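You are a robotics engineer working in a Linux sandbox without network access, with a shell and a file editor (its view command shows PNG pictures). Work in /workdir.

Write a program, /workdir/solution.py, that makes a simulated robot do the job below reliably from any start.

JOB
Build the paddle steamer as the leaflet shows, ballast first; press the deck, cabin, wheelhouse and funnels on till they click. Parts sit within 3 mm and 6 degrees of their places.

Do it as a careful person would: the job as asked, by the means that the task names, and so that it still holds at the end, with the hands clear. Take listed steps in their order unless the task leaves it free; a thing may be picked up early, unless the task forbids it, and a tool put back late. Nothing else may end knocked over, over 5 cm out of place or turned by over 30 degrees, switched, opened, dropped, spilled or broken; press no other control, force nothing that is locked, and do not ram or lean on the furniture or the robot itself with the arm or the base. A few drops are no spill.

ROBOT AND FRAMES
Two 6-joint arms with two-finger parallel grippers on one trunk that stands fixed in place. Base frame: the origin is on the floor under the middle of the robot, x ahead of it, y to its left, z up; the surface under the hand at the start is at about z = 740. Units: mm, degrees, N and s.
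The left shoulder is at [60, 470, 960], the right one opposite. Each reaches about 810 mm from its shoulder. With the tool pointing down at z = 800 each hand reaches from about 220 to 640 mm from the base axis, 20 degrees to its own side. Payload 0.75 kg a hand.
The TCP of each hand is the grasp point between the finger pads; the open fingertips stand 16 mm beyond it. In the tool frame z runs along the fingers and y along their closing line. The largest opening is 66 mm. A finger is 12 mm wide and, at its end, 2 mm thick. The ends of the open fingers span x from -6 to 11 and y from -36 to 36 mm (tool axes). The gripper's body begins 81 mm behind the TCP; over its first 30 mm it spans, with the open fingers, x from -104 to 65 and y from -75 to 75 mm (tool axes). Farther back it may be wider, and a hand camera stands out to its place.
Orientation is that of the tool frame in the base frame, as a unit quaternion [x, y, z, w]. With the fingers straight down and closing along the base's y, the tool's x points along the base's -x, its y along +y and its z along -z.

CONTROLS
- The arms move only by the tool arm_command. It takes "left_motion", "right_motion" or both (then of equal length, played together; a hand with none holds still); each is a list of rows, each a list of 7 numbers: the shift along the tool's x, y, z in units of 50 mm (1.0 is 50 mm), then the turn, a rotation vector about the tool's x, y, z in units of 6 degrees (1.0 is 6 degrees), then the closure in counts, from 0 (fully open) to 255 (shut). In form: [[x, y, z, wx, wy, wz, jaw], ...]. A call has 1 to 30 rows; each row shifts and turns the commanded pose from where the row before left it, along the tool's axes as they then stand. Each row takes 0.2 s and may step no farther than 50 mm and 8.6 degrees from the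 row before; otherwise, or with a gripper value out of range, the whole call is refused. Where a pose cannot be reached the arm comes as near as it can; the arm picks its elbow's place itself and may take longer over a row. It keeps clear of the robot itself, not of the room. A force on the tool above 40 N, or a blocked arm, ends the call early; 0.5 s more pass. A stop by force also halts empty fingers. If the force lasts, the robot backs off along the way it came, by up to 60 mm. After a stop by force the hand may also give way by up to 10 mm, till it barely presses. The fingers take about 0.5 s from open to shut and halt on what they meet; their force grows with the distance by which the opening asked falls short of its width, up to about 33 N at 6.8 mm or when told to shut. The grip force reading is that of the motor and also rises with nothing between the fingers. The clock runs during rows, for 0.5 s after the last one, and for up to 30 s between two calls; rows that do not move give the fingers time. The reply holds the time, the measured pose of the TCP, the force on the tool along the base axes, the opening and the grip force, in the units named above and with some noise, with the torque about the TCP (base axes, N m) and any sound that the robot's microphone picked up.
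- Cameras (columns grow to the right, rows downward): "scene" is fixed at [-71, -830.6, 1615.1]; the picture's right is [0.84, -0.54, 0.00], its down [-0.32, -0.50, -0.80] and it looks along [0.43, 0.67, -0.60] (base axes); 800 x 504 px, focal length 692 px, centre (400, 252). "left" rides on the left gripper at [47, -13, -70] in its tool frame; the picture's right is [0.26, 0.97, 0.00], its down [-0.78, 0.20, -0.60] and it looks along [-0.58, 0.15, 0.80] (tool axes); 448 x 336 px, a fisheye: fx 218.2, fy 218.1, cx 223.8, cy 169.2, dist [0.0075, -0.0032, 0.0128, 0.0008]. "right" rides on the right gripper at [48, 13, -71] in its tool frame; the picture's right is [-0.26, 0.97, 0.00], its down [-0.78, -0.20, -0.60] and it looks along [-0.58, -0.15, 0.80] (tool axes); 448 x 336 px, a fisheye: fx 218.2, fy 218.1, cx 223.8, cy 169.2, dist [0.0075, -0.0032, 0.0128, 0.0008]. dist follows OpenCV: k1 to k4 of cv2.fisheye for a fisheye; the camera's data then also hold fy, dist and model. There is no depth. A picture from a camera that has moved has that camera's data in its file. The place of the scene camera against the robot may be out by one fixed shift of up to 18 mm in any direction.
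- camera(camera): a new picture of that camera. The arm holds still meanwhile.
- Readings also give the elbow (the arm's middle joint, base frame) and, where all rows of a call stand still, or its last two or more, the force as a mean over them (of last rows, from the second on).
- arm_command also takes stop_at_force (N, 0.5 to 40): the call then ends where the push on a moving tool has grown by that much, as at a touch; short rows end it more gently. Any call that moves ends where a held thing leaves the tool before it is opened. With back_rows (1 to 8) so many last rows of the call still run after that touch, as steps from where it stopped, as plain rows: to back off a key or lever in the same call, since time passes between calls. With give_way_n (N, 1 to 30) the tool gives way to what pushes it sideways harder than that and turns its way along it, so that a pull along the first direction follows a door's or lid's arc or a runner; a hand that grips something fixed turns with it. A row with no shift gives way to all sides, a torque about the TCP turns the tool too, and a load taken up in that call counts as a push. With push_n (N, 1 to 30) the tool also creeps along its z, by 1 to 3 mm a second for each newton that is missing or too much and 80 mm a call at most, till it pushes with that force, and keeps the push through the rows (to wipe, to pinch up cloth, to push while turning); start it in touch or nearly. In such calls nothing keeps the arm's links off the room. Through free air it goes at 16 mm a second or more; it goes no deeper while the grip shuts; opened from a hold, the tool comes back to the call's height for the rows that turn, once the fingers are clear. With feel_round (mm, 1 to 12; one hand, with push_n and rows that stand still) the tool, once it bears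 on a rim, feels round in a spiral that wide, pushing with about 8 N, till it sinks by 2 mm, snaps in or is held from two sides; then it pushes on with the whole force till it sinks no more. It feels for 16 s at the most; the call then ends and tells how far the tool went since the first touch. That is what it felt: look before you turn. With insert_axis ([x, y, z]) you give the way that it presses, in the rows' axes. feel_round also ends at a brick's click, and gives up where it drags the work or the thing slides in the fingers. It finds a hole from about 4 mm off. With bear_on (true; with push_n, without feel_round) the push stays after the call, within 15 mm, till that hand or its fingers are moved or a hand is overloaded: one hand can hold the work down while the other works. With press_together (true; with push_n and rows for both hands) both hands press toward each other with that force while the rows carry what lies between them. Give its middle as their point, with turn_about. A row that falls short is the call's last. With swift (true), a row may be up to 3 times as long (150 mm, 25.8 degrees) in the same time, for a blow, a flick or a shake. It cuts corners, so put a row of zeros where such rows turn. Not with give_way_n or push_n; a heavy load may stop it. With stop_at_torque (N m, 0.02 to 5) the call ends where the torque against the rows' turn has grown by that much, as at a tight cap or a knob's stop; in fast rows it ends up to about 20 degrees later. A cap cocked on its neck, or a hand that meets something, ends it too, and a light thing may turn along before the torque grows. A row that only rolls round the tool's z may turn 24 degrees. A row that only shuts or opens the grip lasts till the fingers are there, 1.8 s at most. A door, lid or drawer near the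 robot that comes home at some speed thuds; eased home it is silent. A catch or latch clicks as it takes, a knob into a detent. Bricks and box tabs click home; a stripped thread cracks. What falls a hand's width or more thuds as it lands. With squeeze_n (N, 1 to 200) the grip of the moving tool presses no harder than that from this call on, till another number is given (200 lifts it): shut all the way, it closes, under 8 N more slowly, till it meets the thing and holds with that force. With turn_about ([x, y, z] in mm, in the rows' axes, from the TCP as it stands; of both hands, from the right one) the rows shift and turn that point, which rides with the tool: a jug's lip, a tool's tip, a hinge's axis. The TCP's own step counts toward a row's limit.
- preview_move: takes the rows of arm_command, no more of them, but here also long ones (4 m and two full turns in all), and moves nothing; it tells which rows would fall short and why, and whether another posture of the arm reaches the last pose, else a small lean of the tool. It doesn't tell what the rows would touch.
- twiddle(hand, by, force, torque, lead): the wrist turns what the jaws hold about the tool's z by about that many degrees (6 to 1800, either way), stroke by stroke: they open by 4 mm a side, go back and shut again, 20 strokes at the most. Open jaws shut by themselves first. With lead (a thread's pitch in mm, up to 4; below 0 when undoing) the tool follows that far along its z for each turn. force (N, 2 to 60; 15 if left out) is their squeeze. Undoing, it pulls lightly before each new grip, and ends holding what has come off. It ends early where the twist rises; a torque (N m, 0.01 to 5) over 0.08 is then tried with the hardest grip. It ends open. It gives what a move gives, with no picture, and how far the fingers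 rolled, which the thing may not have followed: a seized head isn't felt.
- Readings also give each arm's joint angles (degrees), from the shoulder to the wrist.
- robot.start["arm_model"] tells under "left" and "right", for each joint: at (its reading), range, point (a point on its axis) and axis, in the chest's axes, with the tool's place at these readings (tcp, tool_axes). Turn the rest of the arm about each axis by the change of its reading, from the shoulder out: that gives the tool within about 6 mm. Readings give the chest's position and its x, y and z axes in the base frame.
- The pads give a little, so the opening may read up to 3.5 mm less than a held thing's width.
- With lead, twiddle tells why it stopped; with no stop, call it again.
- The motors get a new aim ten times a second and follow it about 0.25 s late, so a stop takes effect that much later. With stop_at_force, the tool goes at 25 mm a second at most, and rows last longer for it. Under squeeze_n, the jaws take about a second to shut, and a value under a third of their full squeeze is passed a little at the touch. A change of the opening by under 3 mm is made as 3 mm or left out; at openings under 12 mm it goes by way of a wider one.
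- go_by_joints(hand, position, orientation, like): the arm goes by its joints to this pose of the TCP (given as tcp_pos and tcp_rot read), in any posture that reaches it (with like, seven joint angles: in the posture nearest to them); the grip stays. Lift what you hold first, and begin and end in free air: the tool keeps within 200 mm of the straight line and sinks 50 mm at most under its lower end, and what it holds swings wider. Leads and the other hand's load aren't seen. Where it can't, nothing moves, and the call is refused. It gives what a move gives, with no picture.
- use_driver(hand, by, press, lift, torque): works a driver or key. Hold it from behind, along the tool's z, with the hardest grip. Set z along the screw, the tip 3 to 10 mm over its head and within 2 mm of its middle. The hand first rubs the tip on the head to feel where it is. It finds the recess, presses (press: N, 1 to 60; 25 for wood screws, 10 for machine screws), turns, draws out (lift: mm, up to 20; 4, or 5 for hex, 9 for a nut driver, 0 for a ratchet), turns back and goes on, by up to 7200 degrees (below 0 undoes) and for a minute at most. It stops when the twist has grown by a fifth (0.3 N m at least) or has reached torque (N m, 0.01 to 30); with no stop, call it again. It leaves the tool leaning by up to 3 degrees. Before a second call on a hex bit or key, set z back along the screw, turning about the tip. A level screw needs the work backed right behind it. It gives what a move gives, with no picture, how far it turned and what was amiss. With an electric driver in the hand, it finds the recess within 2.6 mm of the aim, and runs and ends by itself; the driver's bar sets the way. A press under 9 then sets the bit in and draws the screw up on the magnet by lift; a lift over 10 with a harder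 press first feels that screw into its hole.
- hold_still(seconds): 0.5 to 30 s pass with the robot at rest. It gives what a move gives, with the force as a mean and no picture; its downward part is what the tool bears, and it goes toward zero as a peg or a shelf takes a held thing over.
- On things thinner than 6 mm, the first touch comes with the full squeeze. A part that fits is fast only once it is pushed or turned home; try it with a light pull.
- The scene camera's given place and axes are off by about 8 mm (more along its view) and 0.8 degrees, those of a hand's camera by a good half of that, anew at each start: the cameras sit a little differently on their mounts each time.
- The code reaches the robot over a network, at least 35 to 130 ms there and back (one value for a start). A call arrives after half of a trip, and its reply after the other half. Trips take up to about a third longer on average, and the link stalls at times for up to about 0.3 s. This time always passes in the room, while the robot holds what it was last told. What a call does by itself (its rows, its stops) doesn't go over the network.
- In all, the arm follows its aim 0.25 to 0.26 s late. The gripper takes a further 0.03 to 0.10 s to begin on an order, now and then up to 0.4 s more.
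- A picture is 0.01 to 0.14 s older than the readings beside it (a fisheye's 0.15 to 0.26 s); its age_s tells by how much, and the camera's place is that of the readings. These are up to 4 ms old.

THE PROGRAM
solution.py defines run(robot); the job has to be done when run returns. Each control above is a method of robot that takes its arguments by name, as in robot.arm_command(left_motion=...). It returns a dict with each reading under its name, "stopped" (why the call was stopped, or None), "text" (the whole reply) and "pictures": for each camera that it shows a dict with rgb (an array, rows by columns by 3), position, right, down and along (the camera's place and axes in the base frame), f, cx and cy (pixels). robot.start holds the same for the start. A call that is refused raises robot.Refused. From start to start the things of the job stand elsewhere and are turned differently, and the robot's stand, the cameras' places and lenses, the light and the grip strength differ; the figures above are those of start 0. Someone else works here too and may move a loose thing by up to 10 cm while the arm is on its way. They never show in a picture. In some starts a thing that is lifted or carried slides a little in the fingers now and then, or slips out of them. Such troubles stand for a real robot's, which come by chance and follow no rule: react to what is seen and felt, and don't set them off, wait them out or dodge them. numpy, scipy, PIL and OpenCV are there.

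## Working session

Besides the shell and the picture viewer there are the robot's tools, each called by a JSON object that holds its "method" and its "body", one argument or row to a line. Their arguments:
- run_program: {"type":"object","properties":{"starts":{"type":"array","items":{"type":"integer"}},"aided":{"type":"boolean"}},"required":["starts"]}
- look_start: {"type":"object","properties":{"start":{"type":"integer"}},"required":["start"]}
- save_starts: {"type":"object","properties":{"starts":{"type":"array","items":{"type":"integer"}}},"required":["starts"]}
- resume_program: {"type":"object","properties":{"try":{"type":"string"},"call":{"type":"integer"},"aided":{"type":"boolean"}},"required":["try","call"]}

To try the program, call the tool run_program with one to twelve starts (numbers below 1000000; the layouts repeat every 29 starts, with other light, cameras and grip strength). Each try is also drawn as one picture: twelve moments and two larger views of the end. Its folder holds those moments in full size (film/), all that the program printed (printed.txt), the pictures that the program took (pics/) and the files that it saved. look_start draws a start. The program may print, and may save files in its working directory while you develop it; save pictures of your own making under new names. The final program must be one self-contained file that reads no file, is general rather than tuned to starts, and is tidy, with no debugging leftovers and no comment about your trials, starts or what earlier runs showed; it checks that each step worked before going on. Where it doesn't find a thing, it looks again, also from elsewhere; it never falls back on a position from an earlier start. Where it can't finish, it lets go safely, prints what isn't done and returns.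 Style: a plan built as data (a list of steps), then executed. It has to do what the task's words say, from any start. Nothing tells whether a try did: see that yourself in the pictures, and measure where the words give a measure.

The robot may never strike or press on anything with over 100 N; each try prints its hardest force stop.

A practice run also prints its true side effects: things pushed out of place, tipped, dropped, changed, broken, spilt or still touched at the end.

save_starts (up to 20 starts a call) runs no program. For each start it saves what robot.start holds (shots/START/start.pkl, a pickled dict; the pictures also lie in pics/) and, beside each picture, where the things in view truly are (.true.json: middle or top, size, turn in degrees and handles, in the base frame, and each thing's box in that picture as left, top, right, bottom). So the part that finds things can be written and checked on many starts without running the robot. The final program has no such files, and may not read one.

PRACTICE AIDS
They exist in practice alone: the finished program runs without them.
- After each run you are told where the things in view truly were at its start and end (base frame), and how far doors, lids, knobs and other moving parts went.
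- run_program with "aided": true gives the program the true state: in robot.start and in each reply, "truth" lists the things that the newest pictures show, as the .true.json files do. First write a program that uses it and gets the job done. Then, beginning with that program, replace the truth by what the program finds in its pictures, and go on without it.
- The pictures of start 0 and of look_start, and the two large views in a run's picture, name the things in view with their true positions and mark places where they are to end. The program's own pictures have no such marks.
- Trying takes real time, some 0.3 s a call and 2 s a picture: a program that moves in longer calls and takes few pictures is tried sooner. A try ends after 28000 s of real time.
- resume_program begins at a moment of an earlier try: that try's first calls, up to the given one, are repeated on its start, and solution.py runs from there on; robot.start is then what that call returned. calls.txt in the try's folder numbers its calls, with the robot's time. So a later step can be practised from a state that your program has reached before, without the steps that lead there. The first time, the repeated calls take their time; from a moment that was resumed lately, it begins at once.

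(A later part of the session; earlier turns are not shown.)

```bash
cd /workdir; ls; ls src dev runs; wc -l src/* dev/*.py
```

```text
allt.pkl
dev
mont.py
pics
runs
shots
solution.py
src
start0
tab.py
v
dev:
__pycache__
boot.py
cams12.pkl
cams18.pkl
cams3.pkl
colstat.pkl
colstat.py
core.py
crops.py
ex.py
fitp.py
params.json
pmodels.py
rect.py
show.py

runs:
003_start0
004_start12
004_start18
004_start3
005_start18
005_start3

src:
a_geom.py
b_shape.py
d_view.py
   82 src/a_geom.py
  112 src/b_shape.py
  161 src/d_view.py
   65 dev/boot.py
   26 dev/colstat.py
    9 dev/core.py
   16 dev/crops.py
   96 dev/ex.py
   65 dev/fitp.py
   80 dev/pmodels.py
   23 dev/rect.py
    6 dev/show.py
  741 total
```

```bash
cd /workdir; cat src/a_geom.py src/b_shape.py src/d_view.py
```

```text
"""Builds the toy paddle steamer with two arms and their hand cameras.

Parts are found by colour, located by fitting 3D models to the edges in the pictures,
and fitted together under visual control. Lengths are in mm, angles in degrees.
"""
import itertools
from dataclasses import dataclass, field

import cv2
import numpy as np
from scipy.spatial import ConvexHull, cKDTree
from scipy.spatial.transform import Rotation

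# ---------------------------------------------------------------- poses (4 x 4 matrices)

X, Y, Z = np.eye(3)


def unit(v):
    v = np.asarray(v, float)
    return v / (np.linalg.norm(v, axis=-1, keepdims=True) + 1e-12)


def turn(vector):
    """Rotation matrix of a rotation vector in degrees."""
    return cv2.Rodrigues(np.radians(np.asarray(vector, float)))[0]


def turn_vector(matrix):
    return Rotation.from_matrix(matrix[..., :3, :3]).as_rotvec(degrees=True)


def pose(position=(0, 0, 0), rotation=None):
    result = np.eye(4)
    result[:3, 3] = position
    if rotation is not None:
        result[:3, :3] = rotation
    return result


def spin(vector):
    return pose(rotation=turn(vector))


def inverse(frame):
    return pose(-frame[:3, :3].T @ frame[:3, 3], frame[:3, :3].T)


def apply(frame, points):
    return np.asarray(points, float) @ frame[:3, :3].T + frame[:3, 3]


def shifted(frame, shift):
    return pose(frame[:3, 3] + shift, frame[:3, :3])


def nudged(frame, change):
    """The frame shifted by change[:3] and turned about its own origin by change[3:], in the outer axes."""
    return pose(frame[:3, 3] + change[:3], turn(change[3:]) @ frame[:3, :3])


def difference(frame, reference):
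    """The change for which nudged(reference, change) is the frame."""
    return np.r_[frame[:3, 3] - reference[:3, 3], turn_vector(frame[:3, :3] @ reference[:3, :3].T)]


def angle_between(a, b):
    return np.degrees(np.arccos(np.clip(unit(a) @ unit(b), -1, 1)))


def swing(a, b):
    """The shortest rotation that takes direction a to direction b."""
    axis = np.cross(a, b)
    if np.linalg.norm(axis) < 1e-9:
        axis = np.cross(a, X if abs(unit(a)[0]) < 0.9 else Y)
    return turn(unit(axis) * angle_between(a, b))


def heading(vector):
    return np.degrees(np.arctan2(vector[1], vector[0]))


# ---------------------------------------------------------------- shapes


@dataclass
class Loft:
    """A solid skinned over closed rings of points, from bottom to top, each ring anticlockwise."""
    rings: np.ndarray
    colour: object          # a name, or a function of the band and the sector
    closed: bool = False    # the last ring joins the first, as in a tube

    def moved(self, frame):
        return Loft(apply(frame, self.rings), self.colour, self.closed)

    def faces(self):
        """Yields the corners (as indices into the rings' points) and the colour of each quadrilateral."""
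        count, size = self.rings.shape[:2]
        paint = self.colour if callable(self.colour) else lambda band, sector: self.colour
        for band in range(count if self.closed else count - 1):
            low, high = band * size, (band + 1) % count * size
            for i in range(size):
                j = (i + 1) % size
                yield (low + i, low + j, high + j, high + i), paint(band, i)
        if not self.closed:
            for i in range(1, size - 1, 2):
                fan = np.array([0, i, i + 1, min(i + 2, size - 1)])
                yield tuple(fan[::-1]), paint(0, 0)
                yield tuple(fan + (count - 1) * size), paint(count - 2, 0)


def stack(levels, colour, closed=False):
    """A loft from (outline, height) pairs."""
    return Loft(np.array([np.c_[outline, np.full(len(outline), z)] for outline, z in levels], float), colour, closed)


def rectangle(length, width, x=0, y=0):
    return np.array([[1, 1], [-1, 1], [-1, -1], [1, -1]]) * [length / 2, width / 2] + [x, y]


def block(length, width, z0, z1, colour, x=0, y=0):
    outline = rectangle(length, width, x, y)
    return stack([(outline, z0), (outline, z1)], colour)


def lathe(profile, colour, x=0, y=0, closed=False, sides=24):
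    """A round solid from (radius, height) pairs."""
    angles = np.arange(sides) * 2 * np.pi / sides
    circle = np.c_[np.cos(angles), np.sin(angles)] * (1 + (np.pi / sides) ** 2 / 4)
    return stack([(circle * radius + [x, y], z) for radius, z in profile], colour, closed)


def tube(outer, inner, z0, z1, colour, x=0, y=0):
    return lathe([(outer, z0), (outer, z1), (inner, z1), (inner, z0)], colour, x, y, closed=True)


def inset(outline, distance):
    along = unit(np.roll(outline, -1, 0) - outline)
    after = np.c_[-along[:, 1], along[:, 0]]
    before = np.roll(after, 1, 0)
    return outline + distance * (before + after) / (1 + (before * after).sum(1, keepdims=True))


class Shape:
    """The faces of some lofts, and points along every edge that can show in a picture."""

    def __init__(self, lofts, spacing=1.5):
        self.lofts = lofts
        quads, colours, edges, offset = [], [], {}, 0
        for loft in lofts:
            for corners, colour in loft.faces():
                corners = [offset + corner for corner in corners]
                for a, b in zip(corners, corners[1:] + corners[:1]):
                    if a != b:
                        edges.setdefault((min(a, b), max(a, b)), []).append(len(quads))
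                quads.append(corners)
                colours.append(colour)
            offset += loft.rings.shape[0] * loft.rings.shape[1]
        self.corners = np.vstack([loft.rings.reshape(-1, 3) for loft in lofts])
        self.quad_corners = np.array(quads)
        self.quads = self.corners[self.quad_corners]
        self.colours = np.array(colours)
        diagonals = np.cross(self.quads[:, 2] - self.quads[:, 0], self.quads[:, 3] - self.quads[:, 1])
        self.normals, self.areas = unit(diagonals), np.linalg.norm(diagonals, axis=1) / 2
        self.middle = (self.corners.min(0) + self.corners.max(0)) / 2
        self.radius = np.linalg.norm(self.corners - self.middle, axis=1).max()

        ends, sides = np.array(list(edges)), np.array(list(edges.values()))
        bend = (self.normals[sides[:, 0]] * self.normals[sides[:, 1]]).sum(1)
        painted = self.colours[sides[:, 0]] != self.colours[sides[:, 1]]
        run = self.corners[ends[:, 1]] - self.corners[ends[:, 0]]
        length = np.linalg.norm(run, axis=1)
        count = np.where((bend < 0.9999) | painted, np.maximum(1, np.round(length / spacing)), 0).astype(int)
        edge = np.repeat(np.arange(len(ends)), count)
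        self.fraction = (np.concatenate([np.arange(n) for n in count]) + 0.5) / count[edge]
        self.ends, self.sides = ends[edge], sides[edge]
        self.points = self.corners[self.ends[:, 0]] + run[edge] * self.fraction[:, None]
        self.steps = run[edge] / count[edge, None]
        self.painted = painted[edge]
        self.sharp = (bend[edge] < 0.6) | self.painted

    def skin(self, spacing):
        """Points spread over the faces, with the index of each one's face."""
        points, faces = [], []
        for index, (a, b, c, d) in enumerate(self.quads):
            nu = int(max(np.linalg.norm(b - a), np.linalg.norm(c - d)) / spacing) + 1
            nv = int(max(np.linalg.norm(d - a), np.linalg.norm(c - b)) / spacing) + 1
            u = ((np.arange(nu) + 0.5) / nu)[:, None, None]
            v = ((np.arange(nv) + 0.5) / nv)[None, :, None]
            points.append(((a + (b - a) * u) * (1 - v) + (d + (c - d) * u) * v).reshape(-1, 3))
            faces.append(np.full(nu * nv, index))
        return np.vstack(points), np.concatenate(faces)


# ---------------------------------------------------------------- pictures and edge fitting


class View:
    """One picture with its lens, and the camera's pose in the room (x right, y down, z along)."""

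    def __init__(self, picture, frame=None):
        self.rgb = np.ascontiguousarray(picture["rgb"], np.float32)
        self.focal = np.array([picture["f"], picture.get("fy", picture["f"])])
        self.centre = np.array([picture["cx"], picture["cy"]])
        self.fisheye = picture.get("dist")
        if frame is None:
            axes = np.array([picture["right"], picture["down"], picture["along"]]).T
            frame = pose(picture["position"], Rotation.from_matrix(axes).as_matrix())
        self.frame = frame
        self.size = np.array(self.rgb.shape[1::-1])

    @property
    def eye(self):
        return self.frame[:3, 3]

    def _stretch(self, angle):
        return 1 + np.polyval([*self.fisheye[::-1], 0], angle * angle)

    def project(self, points):
        local = (points - self.eye) @ self.frame[:3, :3]
        if self.fisheye is None:
            scale = 1 / np.maximum(local[..., 2], 1e-3)
        else:
            off_axis = np.hypot(local[..., 0], local[..., 1]) + 1e-9
            angle = np.arctan2(off_axis, local[..., 2])
            scale = angle * self._stretch(np.minimum(angle, 1.3)) / off_axis
        return local[..., :2] * scale[..., None] * self.focal + self.centre

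    def rays(self, pixels):
        plane = (np.asarray(pixels, float) - self.centre) / self.focal
        if self.fisheye is None:
            local = unit(np.concatenate([plane, np.ones_like(plane[..., :1])], -1))
        else:
            bent = np.linalg.norm(plane, axis=-1, keepdims=True) + 1e-9
            angle = bent
            for _ in range(5):
                angle = bent / self._stretch(angle)
            local = np.concatenate([plane / bent * np.sin(angle), np.cos(angle)], -1)
        return local @ self.frame[:3, :3].T

    def on_level(self, pixels, height):
        """Where the pixels' rays come down to that height."""
        rays = self.rays(pixels)
        return self.eye + rays * ((height - self.eye[2]) / np.minimum(rays[..., 2:], -1e-3))

    def shows(self, pixels, margin=3):
        inside = ((pixels >= margin) & (pixels <= self.size - 1 - margin)).all(-1)
        if self.fisheye is not None:
            inside &= np.linalg.norm(pixels - self.centre, axis=-1) < self.size[0] / 2 + 8 - margin
        return inside


def sample(image, pixels):
    """The image's values at the pixels, interpolated."""
    flat = pixels.reshape(-1, 2).astype(np.float32)
    count = len(flat)
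    grid = np.resize(flat if count else np.zeros((1, 2), np.float32), (count // 256 + 1, 256, 2))
    values = cv2.remap(image, grid, None, cv2.INTER_LINEAR, borderMode=cv2.BORDER_REPLICATE)
    return values.reshape(-1, *image.shape[2:])[:count].reshape(*pixels.shape[:-1], *image.shape[2:])


def hidden(eye, points, solids, slack=0.7):
    """Which points lie behind one of the solids, given as (shape, frame) pairs."""
    result = np.zeros(len(points), bool)
    for shape, frame in solids:
        to_local = inverse(frame)
        origin = apply(to_local, eye)
        rays = (points - eye) @ frame[:3, :3]
        length = np.linalg.norm(rays, axis=1)
        rays = rays / length[:, None]
        reach = np.clip(rays @ (shape.middle - origin), 0, length)
        near = np.linalg.norm(origin + rays * reach[:, None] - shape.middle, axis=1) < shape.radius
        index = np.flatnonzero(near & ~result)
        if not len(index):
            continue
        quads = shape.quads - origin
        depth = (quads[:, 0] * shape.normals).sum(1)
        front = depth < 0
        quads, normals, depth = quads[front], shape.normals[front], depth[front]
        walls = np.cross(quads, np.roll(quads, -1, 1)).astype(np.float32)
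        rays = rays[index].astype(np.float32)
        inside = rays @ walls[:, 0].T <= 0
        for side in (1, 2, 3):
            inside &= rays @ walls[:, side].T <= 0
        ray, face = np.nonzero(inside)
        distance = depth[face] / np.minimum((rays[ray] * normals[face]).sum(1), -1e-9)
        result[index[ray[distance < length[index[ray]] - slack]]] = True
    return result


@dataclass
class Edges:
    """Points on the edges of a shape that a camera can see, in the shape's own axes."""
    points: np.ndarray
    steps: np.ndarray       # the piece of edge that each point stands for
    inward: np.ndarray      # along the seen face, away from the edge
    outline: np.ndarray     # the other face at this edge is turned away
    faces: np.ndarray       # the seen face and the other one
    index: np.ndarray


def visible_edges(view, shape, frame, blockers=(), limit=700):
    origin = apply(inverse(frame), view.eye)
    rays = unit(shape.points - origin)
    facing = -np.einsum("nij,nj->ni", shape.normals[shape.sides], rays)
    outline = (facing > 0).sum(1) == 1
    usable = np.where(shape.sharp, facing.max(1) > 0.06, outline)
    usable &= view.shows(view.project(apply(frame, shape.points)))
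    index = np.flatnonzero(usable)
    stride = max(1.0, len(index) / limit)
    index = index[(np.arange(int(len(index) / stride)) * stride).astype(int)]
    index = index[~hidden(view.eye, apply(frame, shape.points[index]), [(shape, frame), *blockers])]
    faces = np.where(facing[index, :1] > facing[index, 1:], shape.sides[index], shape.sides[index, ::-1])
    points, steps = shape.points[index], shape.steps[index] * stride
    inward = shape.quads[faces[:, 0]].mean(1) - points
    inward -= unit(steps) * (inward * unit(steps)).sum(1, keepdims=True)
    return Edges(points, steps, unit(inward), outline[index], faces, index)


def edge_geometry(view, edges, frame):
    """Pixels, normals (pointing off the seen face), lengths and the pixels' motion along them per mm."""
    points = apply(frame, edges.points)
    pixels = view.project(points)
    slope = (view.project(points[:, None] + 0.1 * np.eye(3)) - pixels[:, None]) / 0.1
    along = np.einsum("ni,nij->nj", edges.steps @ frame[:3, :3].T, slope)
    normals = unit(along[:, ::-1] * [1, -1])
    pull = np.einsum("nij,nj->ni", slope, normals)
    sign = np.where(((edges.inward @ frame[:3, :3].T) * pull).sum(1) > 0, -1, 1)[:, None]
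    return pixels, normals * sign, np.linalg.norm(along, axis=1), pull * sign


def find_steps(view, pixels, normals, reach, keep=4):
    """The strongest colour steps along each normal: their offsets in pixels and their strengths (0 to 1)."""
    offsets = np.arange(-reach - 1.5, reach + 1.6, 0.5)
    line = pixels[:, None] + offsets[:, None] * normals[:, None]
    aside = (normals[:, ::-1] * [1, -1])[:, None]
    colour = sum(sample(view.rgb, line + k * aside) for k in (-1.2, 0, 1.2)) / 3
    change = colour[:, 3:] + colour[:, 2:-1] - colour[:, 1:-2] - colour[:, :-3]
    level = 40 + (colour[:, 3:] + colour[:, :-3]).mean(2) / 2
    steep = np.linalg.norm(change, axis=2)
    before, here, after = steep[:, :-2], steep[:, 1:-1], steep[:, 2:]
    contrast = np.where((here >= before) & (here > after), here / level[:, 1:-1], 0)
    place = offsets[2:-3] + 0.25 + 0.25 * (after - before) / np.maximum(2 * here - before - after, 1e-6)
    best = np.argsort(-contrast, axis=1)[:, :keep]
    place, contrast = np.take_along_axis(place, best, 1), np.take_along_axis(contrast, best, 1)
    return np.clip(place, -reach - 1, reach + 1), contrast ** 2 / (contrast ** 2 + 0.2 ** 2)


def match_steps(misses, strengths, spread):
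    """Shares each model point out among its steps: the mean miss, and how much it counts."""
    fits = strengths / (1 + (misses / spread) ** 2 / 3) ** 3
    total = fits.sum(1)
    return (fits * misses).sum(1) / (total + 1e-9), total * strengths.max(1) ** 0.5 / (total + 0.25)
```

```bash
cd /workdir; cat dev/ex.py dev/core.py dev/pmodels.py; cat dev/params.json
```

```text
import numpy as np, time, pickle
from scipy.spatial.transform import Rotation as Rot
np.set_printoptions(suppress=True,precision=2,linewidth=200)
def rv(v): return Rot.from_rotvec(v).as_matrix()
def rx(a): return rv([np.radians(a),0,0])
def ry(a): return rv([0,np.radians(a),0])
def rz(a): return rv([0,0,np.radians(a)])
DOWN=np.diag([-1.,1,-1])
SIDE={'left':1,'right':-1}
L1,L2,L3,BEND=np.hypot(300,60),300.,199.7,np.degrees(np.arctan2(60,300))
LIM=np.array([[-175,175],[-104,70],[2,178],[-175,175],[-105,126],[-175,175.]])
def fk(h,q):
    s=SIDE[h]
    R=rz(-s*q[0])@ry(q[1]); p=np.array([60,470*s,960.])+R@[60,0,300]
    R=R@ry(q[2]-90); p=p+R@[300,0,0]
    R=R@rx(-s*q[3])@ry(q[4])@rx(-s*q[5])
    return p+R@[L3,0,0], R@ry(90)
def ik(h,p,R):
    s=SIDE[h]
    w=p-L3*R[:,2]-[60,470*s,960]
    az=np.degrees(np.arctan2(w[1],w[0])); d=np.linalg.norm(w)
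    if d>L1+L2-3: return None
    a=np.degrees(np.arccos((L1*L1+d*d-L2*L2)/(2*L1*d))); e=np.degrees(np.arccos((d*d-L1*L1-L2*L2)/(2*L1*L2)))
    q1=np.degrees(np.arctan2(np.hypot(w[0],w[1]),w[2]))-a-BEND; q2=e+BEND
    M=(rz(az)@ry(q1+q2-90)).T@R@ry(-90)
    a,b,c=Rot.from_matrix(M).as_euler('XYX',degrees=True)
    return np.array([-s*az,q1,q2,-s*a,b,-s*c])
def ok(q,m=4): return q is not None and (q>LIM[:,0]+m).all() and (q<LIM[:,1]-m).all()
def pose(r,h):
    return np.array(r[h+'_tcp_pos'],float), Rot.from_quat(r[h+'_tcp_rot']).as_matrix()
def rows_to(p0,R0,p1,R1,jaw,step=30,ang=7):
    w=Rot.from_matrix(R0.T@R1).as_rotvec()
    n=int(max(1,np.ceil(np.linalg.norm(p1-p0)/step),np.ceil(np.degrees(np.linalg.norm(w))/ang)))
    out=[]
    for i in range(n):
        R=R0@rv(w*i/n)
        out.append([*(R.T@(p1-p0)/n/50),*(np.degrees(w)/n/6),jaw])
    return [[float(x) for x in r] for r in out]
class Ex:
    def __init__(s,robot):
        s.robot=robot; s.r=robot.start; s.log=[]; s.cmd={h:pose(s.r,h) for h in SIDE}; s.jaw={h:0 for h in SIDE}
        s.q={h:ik(h,*s.cmd[h]) for h in SIDE}
    def rows(s,h,rows,**k):
        for i in range(0,len(rows),30):
            s.r=s.robot.arm_command(**{h+'_motion':rows[i:i+30]},**k)
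            if s.r['stopped']: print('STOP',s.r['text'][:300]); s.cmd[h]=pose(s.r,h); break
        return s.r
    def go(s,h,p,R,jaw=None,step=30,**k):
        if jaw is not None: s.jaw[h]=jaw
        p=np.array(p,float); rows=rows_to(*s.cmd[h],p,R,s.jaw[h],step); s.cmd[h]=(p,R)
        return s.rows(h,rows,**k)
    def goj(s,h,p,R,lift=0):
        """joint-interpolated move"""
        q0=ik(h,*s.cmd[h]); q1=ik(h,np.array(p,float),R)
        if not ok(q1): print('unreach',h,p,q1); return None
        n=int(max(np.abs(q1-q0).max()/6,np.linalg.norm(p-s.cmd[h][0])/30,2*lift/30))+1
        rows=[]; a=s.cmd[h]
        for i in range(1,n+1):
            t=i/n; b=fk(h,q0+(q1-q0)*t); b=(b[0]+[0,0,lift*min(1,4*t,4-4*t)],b[1])
            rows+=rows_to(*a,*b,s.jaw[h],45,8.4); a=b
        s.cmd[h]=a
        return s.rows(h,rows)
    def pic(s,h,tag=''):
        r=s.robot.camera(camera=h)
        s.log.append(dict(cam=h,tag=tag,pic=r['pictures'][h],truth=r.get('truth'),read={k:v for k,v in s.r.items() if k not in('pictures','truth')},cmd=dict(s.cmd)))
    def save(s): pickle.dump(s.log,open('log.pkl','wb'))
def rays(c,uv):
    uv=np.atleast_2d(np.array(uv,float))
    x=(uv[:,0]-c['cx'])/c['f']; y=(uv[:,1]-c['cy'])/c.get('fy',c['f'])
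    if 'dist' in c:
        td=np.hypot(x,y)+1e-12; t=td.copy(); k=c['dist']
        for _ in range(8): t=td/(1+k[0]*t**2+k[1]*t**4+k[2]*t**6+k[3]*t**8)
        d=np.c_[x/td*np.sin(t),y/td*np.sin(t),np.cos(t)]
    else: d=np.c_[x,y,np.ones_like(x)]
    return d@np.array([c['right'],c['down'],c['along']])
def onplane(c,uv,z):
    d=rays(c,uv); return c['position']+d*((z-c['position'][2])/d[:,2])[:,None]
import cv2
def proj(c,P):
    Q=(np.asarray(P,float)-c['position'])@np.array([c['right'],c['down'],c['along']]).T
    if 'dist' in c:
        r=np.hypot(Q[...,0],Q[...,1])+1e-9; t=np.arctan2(r,Q[...,2]); k=c['dist']
        s=t*(1+k[0]*t**2+k[1]*t**4+k[2]*t**6+k[3]*t**8)/r
    else: s=1/Q[...,2]
    return np.stack([c['f']*s*Q[...,0]+c['cx'],c.get('fy',c['f'])*s*Q[...,1]+c['cy']],-1)
def crop(c,centre,half,n=400,gamma=1.):
    v=np.array(centre,float)-c['position']; v/=np.linalg.norm(v)
    r=np.cross(v,[0,0,1.]) if abs(v[2])<.95 else np.cross(v,c['down']); r/=np.linalg.norm(r); d=np.cross(v,r)
    g=np.linspace(-half,half,n); P=np.array(centre)+g[None,:,None]*r+g[:,None,None]*d
    uv=proj(c,P).astype('f4')
    im=cv2.remap(c['rgb'],uv[...,0],uv[...,1],cv2.INTER_CUBIC)
    return (255*(im/255.)**gamma).astype('u1')
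def sheet(ims,cols,out='/workdir/v/m.png'):
    ims=list(ims)
    while len(ims)%cols: ims.append(ims[0]*0)
    cv2.imwrite(out,np.vstack([np.hstack(ims[i:i+cols]) for i in range(0,len(ims),cols)])[...,::-1])
import glob as _g
for _f in sorted(_g.glob('/workdir/src/[a-z]_*.py')):
    exec(compile(open(_f).read(),_f,'exec'),globals())
import pickle, json, time, sys, os
np.set_printoptions(suppress=True,precision=2,linewidth=200)
def sheet(ims,cols,out='/workdir/v/m.png'):
    ims=list(ims)
    while len(ims)%cols: ims.append(ims[0]*0)
    cv2.imwrite(out,np.vstack([np.hstack(ims[i:i+cols]) for i in range(0,len(ims),cols)])[...,::-1])
# parametric models for measuring the parts
from core import *
def outline(p):
    half=[(107,p.y0),(p.x1,p.y1),(p.x2,p.y2),(p.x3,p.y3),(p.x4,46),(-107,46)]
    return np.array(half+[(x,-y) for x,y in half[::-1]],float)
OUT=dict(y0=7,x1=92,y1=21,x2=69,y2=33,x3=44,y3=42,x4=18)
def hull(p):
    o=outline(p)
    L=[stack([(o*[p.kx,p.ky]+[p.dx,0],0),(o,p.zk),(o,p.H)],'red')]
    L=[stack([(o*[p.kx,p.ky]+[p.dx,0],0),(o,p.zk),(o,p.H),(inset(o,p.w),p.H),(inset(o,p.w2),p.F)],'red')]
    for x in (p.bx0,p.bx1):
        a,b=rectangle(p.fl+2*p.fw,p.fb+2*p.fw,x),rectangle(p.fl,p.fb,x)
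        L.append(stack([(a,p.F),(a,p.fh),(b,p.fh),(b,p.F)],'red',True))
    ax=p.ax
    prof=[(-155,41),(ax-p.s1,41),(ax-p.s0,p.sz),(ax-p.s0+.01,p.sb),(ax+p.s0-.01,p.sb),(ax+p.s0,p.sz),(ax+p.s1,41),(p.ka,41),(p.kb,p.kz),(-107,p.kz)]
    for s in (1,-1):
        L.append(Loft(np.array([[(x,s*p.ay+p.at/2,z),(x,s*p.ay-p.at/2,z),(x,s*p.ay-p.at/2,p.ab),(x,s*p.ay+p.at/2,p.ab)] for x,z in prof],float),'red'))
    return L
def deck(p):
    o=outline(p)
    L=[stack([(o,-p.t),(o,0)],'tan'),block(p.bl,p.bw,0,p.bh,'tan',p.bx)]
    for s in (1,-1):
        L.append(lathe([(p.pr,0),(p.pr,p.pc),(p.pt,p.ph)],'tan',p.px,s*p.py))
        L.append(tube(p.ro,p.ri,0,p.rh,'tan',p.rx,s*p.ry))
    L.append(tube(p.mo,p.mi,0,p.mh,'tan',p.mx))
    return L
def decal(outline,colour,normal,at):
    R=np.c_[np.cross(Z,normal),Z,normal]
    return stack([(outline,-.3),(outline,.05)],colour).moved(pose(at,R))
def circle(r,n=16): a=np.arange(n)*2*np.pi/n; return np.c_[np.cos(a),np.sin(a)]*r
def cabin(p):
    L=[block(88,p.w,0,p.h,'white'),block(p.bl,p.bw,p.h,p.bh,'white',p.bx)]
    for x in (p.x0,p.x1): L.append(lathe([(p.pr,p.h),(p.pr,p.pc),(p.pt,p.ph)],'white',x))
    for s in (1,-1):
        for k in (-1.5,-.5,.5,1.5): L.append(decal(circle(p.hr),'glass',s*Y,(k*p.hd,s*p.w/2,p.hz)))
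    return L
def house(p):
    L=[block(p.l,p.w,0,p.h,'blue'),block(31,39,p.h,p.H,'blue')]
    for s in (1,-1):
        L.append(decal(rectangle(p.a,p.c),'pane',s*Y,(0,s*p.w/2,p.z)))
        for k in (1,-1): L.append(decal(rectangle(p.b,p.c),'pane',s*X,(s*p.l/2,k*p.y,p.z)))
    return L
def wheel(p):
    L=[lathe([(p.ar,-p.al),(p.ar,p.al)],'steel',sides=12),lathe([(p.hr,p.w),(p.hr,p.hl)],'yellow',sides=12),lathe([(p.hr,-p.hl),(p.hr,-p.w)],'yellow',sides=12)]
    L+=[lathe([(26,p.wi),(26,p.w)],'yellow',sides=36),lathe([(26,-p.w),(26,-p.wi)],'yellow',sides=36)]
    L+=[block(p.po-p.pi,p.pt,-p.wi,p.wi,'yellow',(p.po+p.pi)/2).moved(spin(Z*(45*k))) for k in range(8)]
    return [l.moved(pose((0,0,26),turn(X*90))) for l in L]
def funnel(p): return [lathe([(p.ri,p.d),(p.ri,0),(10,0),(10,p.h),(p.sr,p.h),(p.sr,p.sc),(p.st,p.H)],'yellow')]
def top(p): return [tube(11,p.ri,0,p.H,'black')]
def barrel(p): return [lathe([(p.r0,0),(p.r1,14-p.a-p.b),(10,14-p.a),(10,14+p.a),(p.r1,14+p.a+p.b),(p.r0,28)],lambda b,s:'black' if b in(1,3) else 'green')]
def buoy(p):
    a=np.arange(12)*np.pi/6
    return [lathe([(15-p.r+p.r*np.sin(t),5-p.rz*np.cos(t)) for t in a],lambda b,s:'white' if s%6<2 else 'orange',closed=True).moved(spin(Z*p.ph))]
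def mast(p): return [lathe([(6,p.z0),(6,p.z1),(p.r,p.z1),(p.r,p.zc),(p.rt,96)],'brown')]
def pennant(p):
    tri=np.array([(5.5,p.z0),(p.L,p.zt),(5.5,p.z1)])
    return [tube(6,p.ri,0,p.H,'red'),stack([(tri,-p.t),(tri,p.t)],'red').moved(spin(Z*180)@spin(X*90))]
def ballast(p): return [block(30,p.w,0,p.H,'steel')]
def mat(p): return [block(p.l,p.w,0,8,'teal')]
P=dict(
 hull=(hull,dict(OUT,kx=.95,ky=.8,dx=0,zk=14,H=34,w=4,w2=4.1,F=4,bx0=-66,bx1=11,fl=32.4,fb=22.4,fw=2,fh=9,ax=-139,s0=3.5,s1=7,sz=35,sb=28,ka=-125,kb=-119,kz=28,ay=33,at=5,ab=14),(-24,0,20.5)),
 deck=(deck,dict(OUT,t=3,bl=80,bw=38,bh=12,bx=-30,pr=3.8,pc=11,pt=3,ph=14,px=-91,py=26,ro=13,ri=11.2,rh=6,rx=43,ry=23,mo=7.5,mi=5.2,mh=16,mx=78),(0,0,3)),
 cabin=(cabin,dict(w=45,h=30,bl=20,bw=28,bh=38,bx=28,x0=-31,x1=-4,pr=6,pc=41,pt=5,ph=44,hr=4,hd=20,hz=17),(0,0,22)),
 house=(house,dict(l=27,w=35,h=27,H=30,a=20,b=12,c=10,z=17,y=8),(0,0,15)),
 wheel=(wheel,dict(ar=2.5,al=39,hr=6,hl=28,w=25,wi=22,po=25,pi=6,pt=2.4),(0,0,26)),
 funnel=(funnel,dict(ri=7.2,d=15,h=35,sr=7,sc=43,st=5.5,H=46),(0,0,23)),
 top=(top,dict(ri=8.2,H=15),(0,0,7.5)),
 barrel=(barrel,dict(r0=9,r1=9.9,a=4,b=2),(0,0,14)),
 buoy=(buoy,dict(r=5,rz=5,ph=0),(0,0,5)),
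 mast=(mast,dict(z0=10,z1=72,r=3,zc=94,rt=2.2),(0,0,48)),
 pennant=(pennant,dict(ri=4.2,H=22,z0=6,z1=21,zt=14,L=30,t=.8),(-12,0,11)),
 ballast=(ballast,dict(w=20,H=21),(0,0,10.5)),
 matR=(mat,dict(l=260,w=320),(0,0,0)),matL=(mat,dict(l=260,w=320),(0,0,0)))
NAME={'toy steamer hull':'hull','steamer deck':'deck','steamer cabin':'cabin','wheelhouse':'house','paddle wheel':'wheel','steamer funnel':'funnel','funnel top':'top','toy barrel':'barrel','toy lifebuoy':'buoy','toy mast':'mast','toy pennant':'pennant','ballast block':'ballast','small toy parts board':'matR','large toy parts board':'matL'}
from types import SimpleNamespace as NS
import os, json
if os.path.exists('/workdir/dev/params.json'):
    for k,v in json.load(open('/workdir/dev/params.json')).items(): P[k][1].update({a:b for a,b in v.items() if a in P[k][1]})
def lofts(n,**kw): return P[n][0](NS(**{**P[n][1],**kw}))
def shape(n): return Shape(lofts(n),{'hull':2.5,'deck':2,'matR':5,'matL':5}.get(n,1.5))
{"hull":{"y0":7,"x1":90,"y1":23.5,"x2":69,"y2":36,"x3":45,"y3":43.5,"x4":19,"kx":0.96,"ky":0.85,"zk":11,"H":34,"w":4,"F":3,"bx0":-63.4,"bx1":9.4,"fh":9,"ax":-141,"s0":3.7,"s1":7.1,"sb":27,"ka":-127,"kb":-121,"kz":27,"at":6,"ab":13},
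"deck":{"y0":7,"x1":90,"y1":23.5,"x2":69,"y2":36,"x3":45,"y3":43.5,"x4":19,"bl":80,"bw":38,"bh":16,"bx":-24,"pr":4,"pc":13,"ph":16,"px":-88,"py":24,"ro":13.2,"rh":6,"rx":44,"ry":22,"mo":8.2,"mi":5.6,"mh":16},
"cabin":{"w":46,"h":30,"bh":38.5,"pr":6.3,"pc":42,"hz":15.5,"hd":21.3,"hr":4.5},
"wheel":{"hl":29,"w":25.5,"wi":22.3,"po":25.5,"pi":5}}
```

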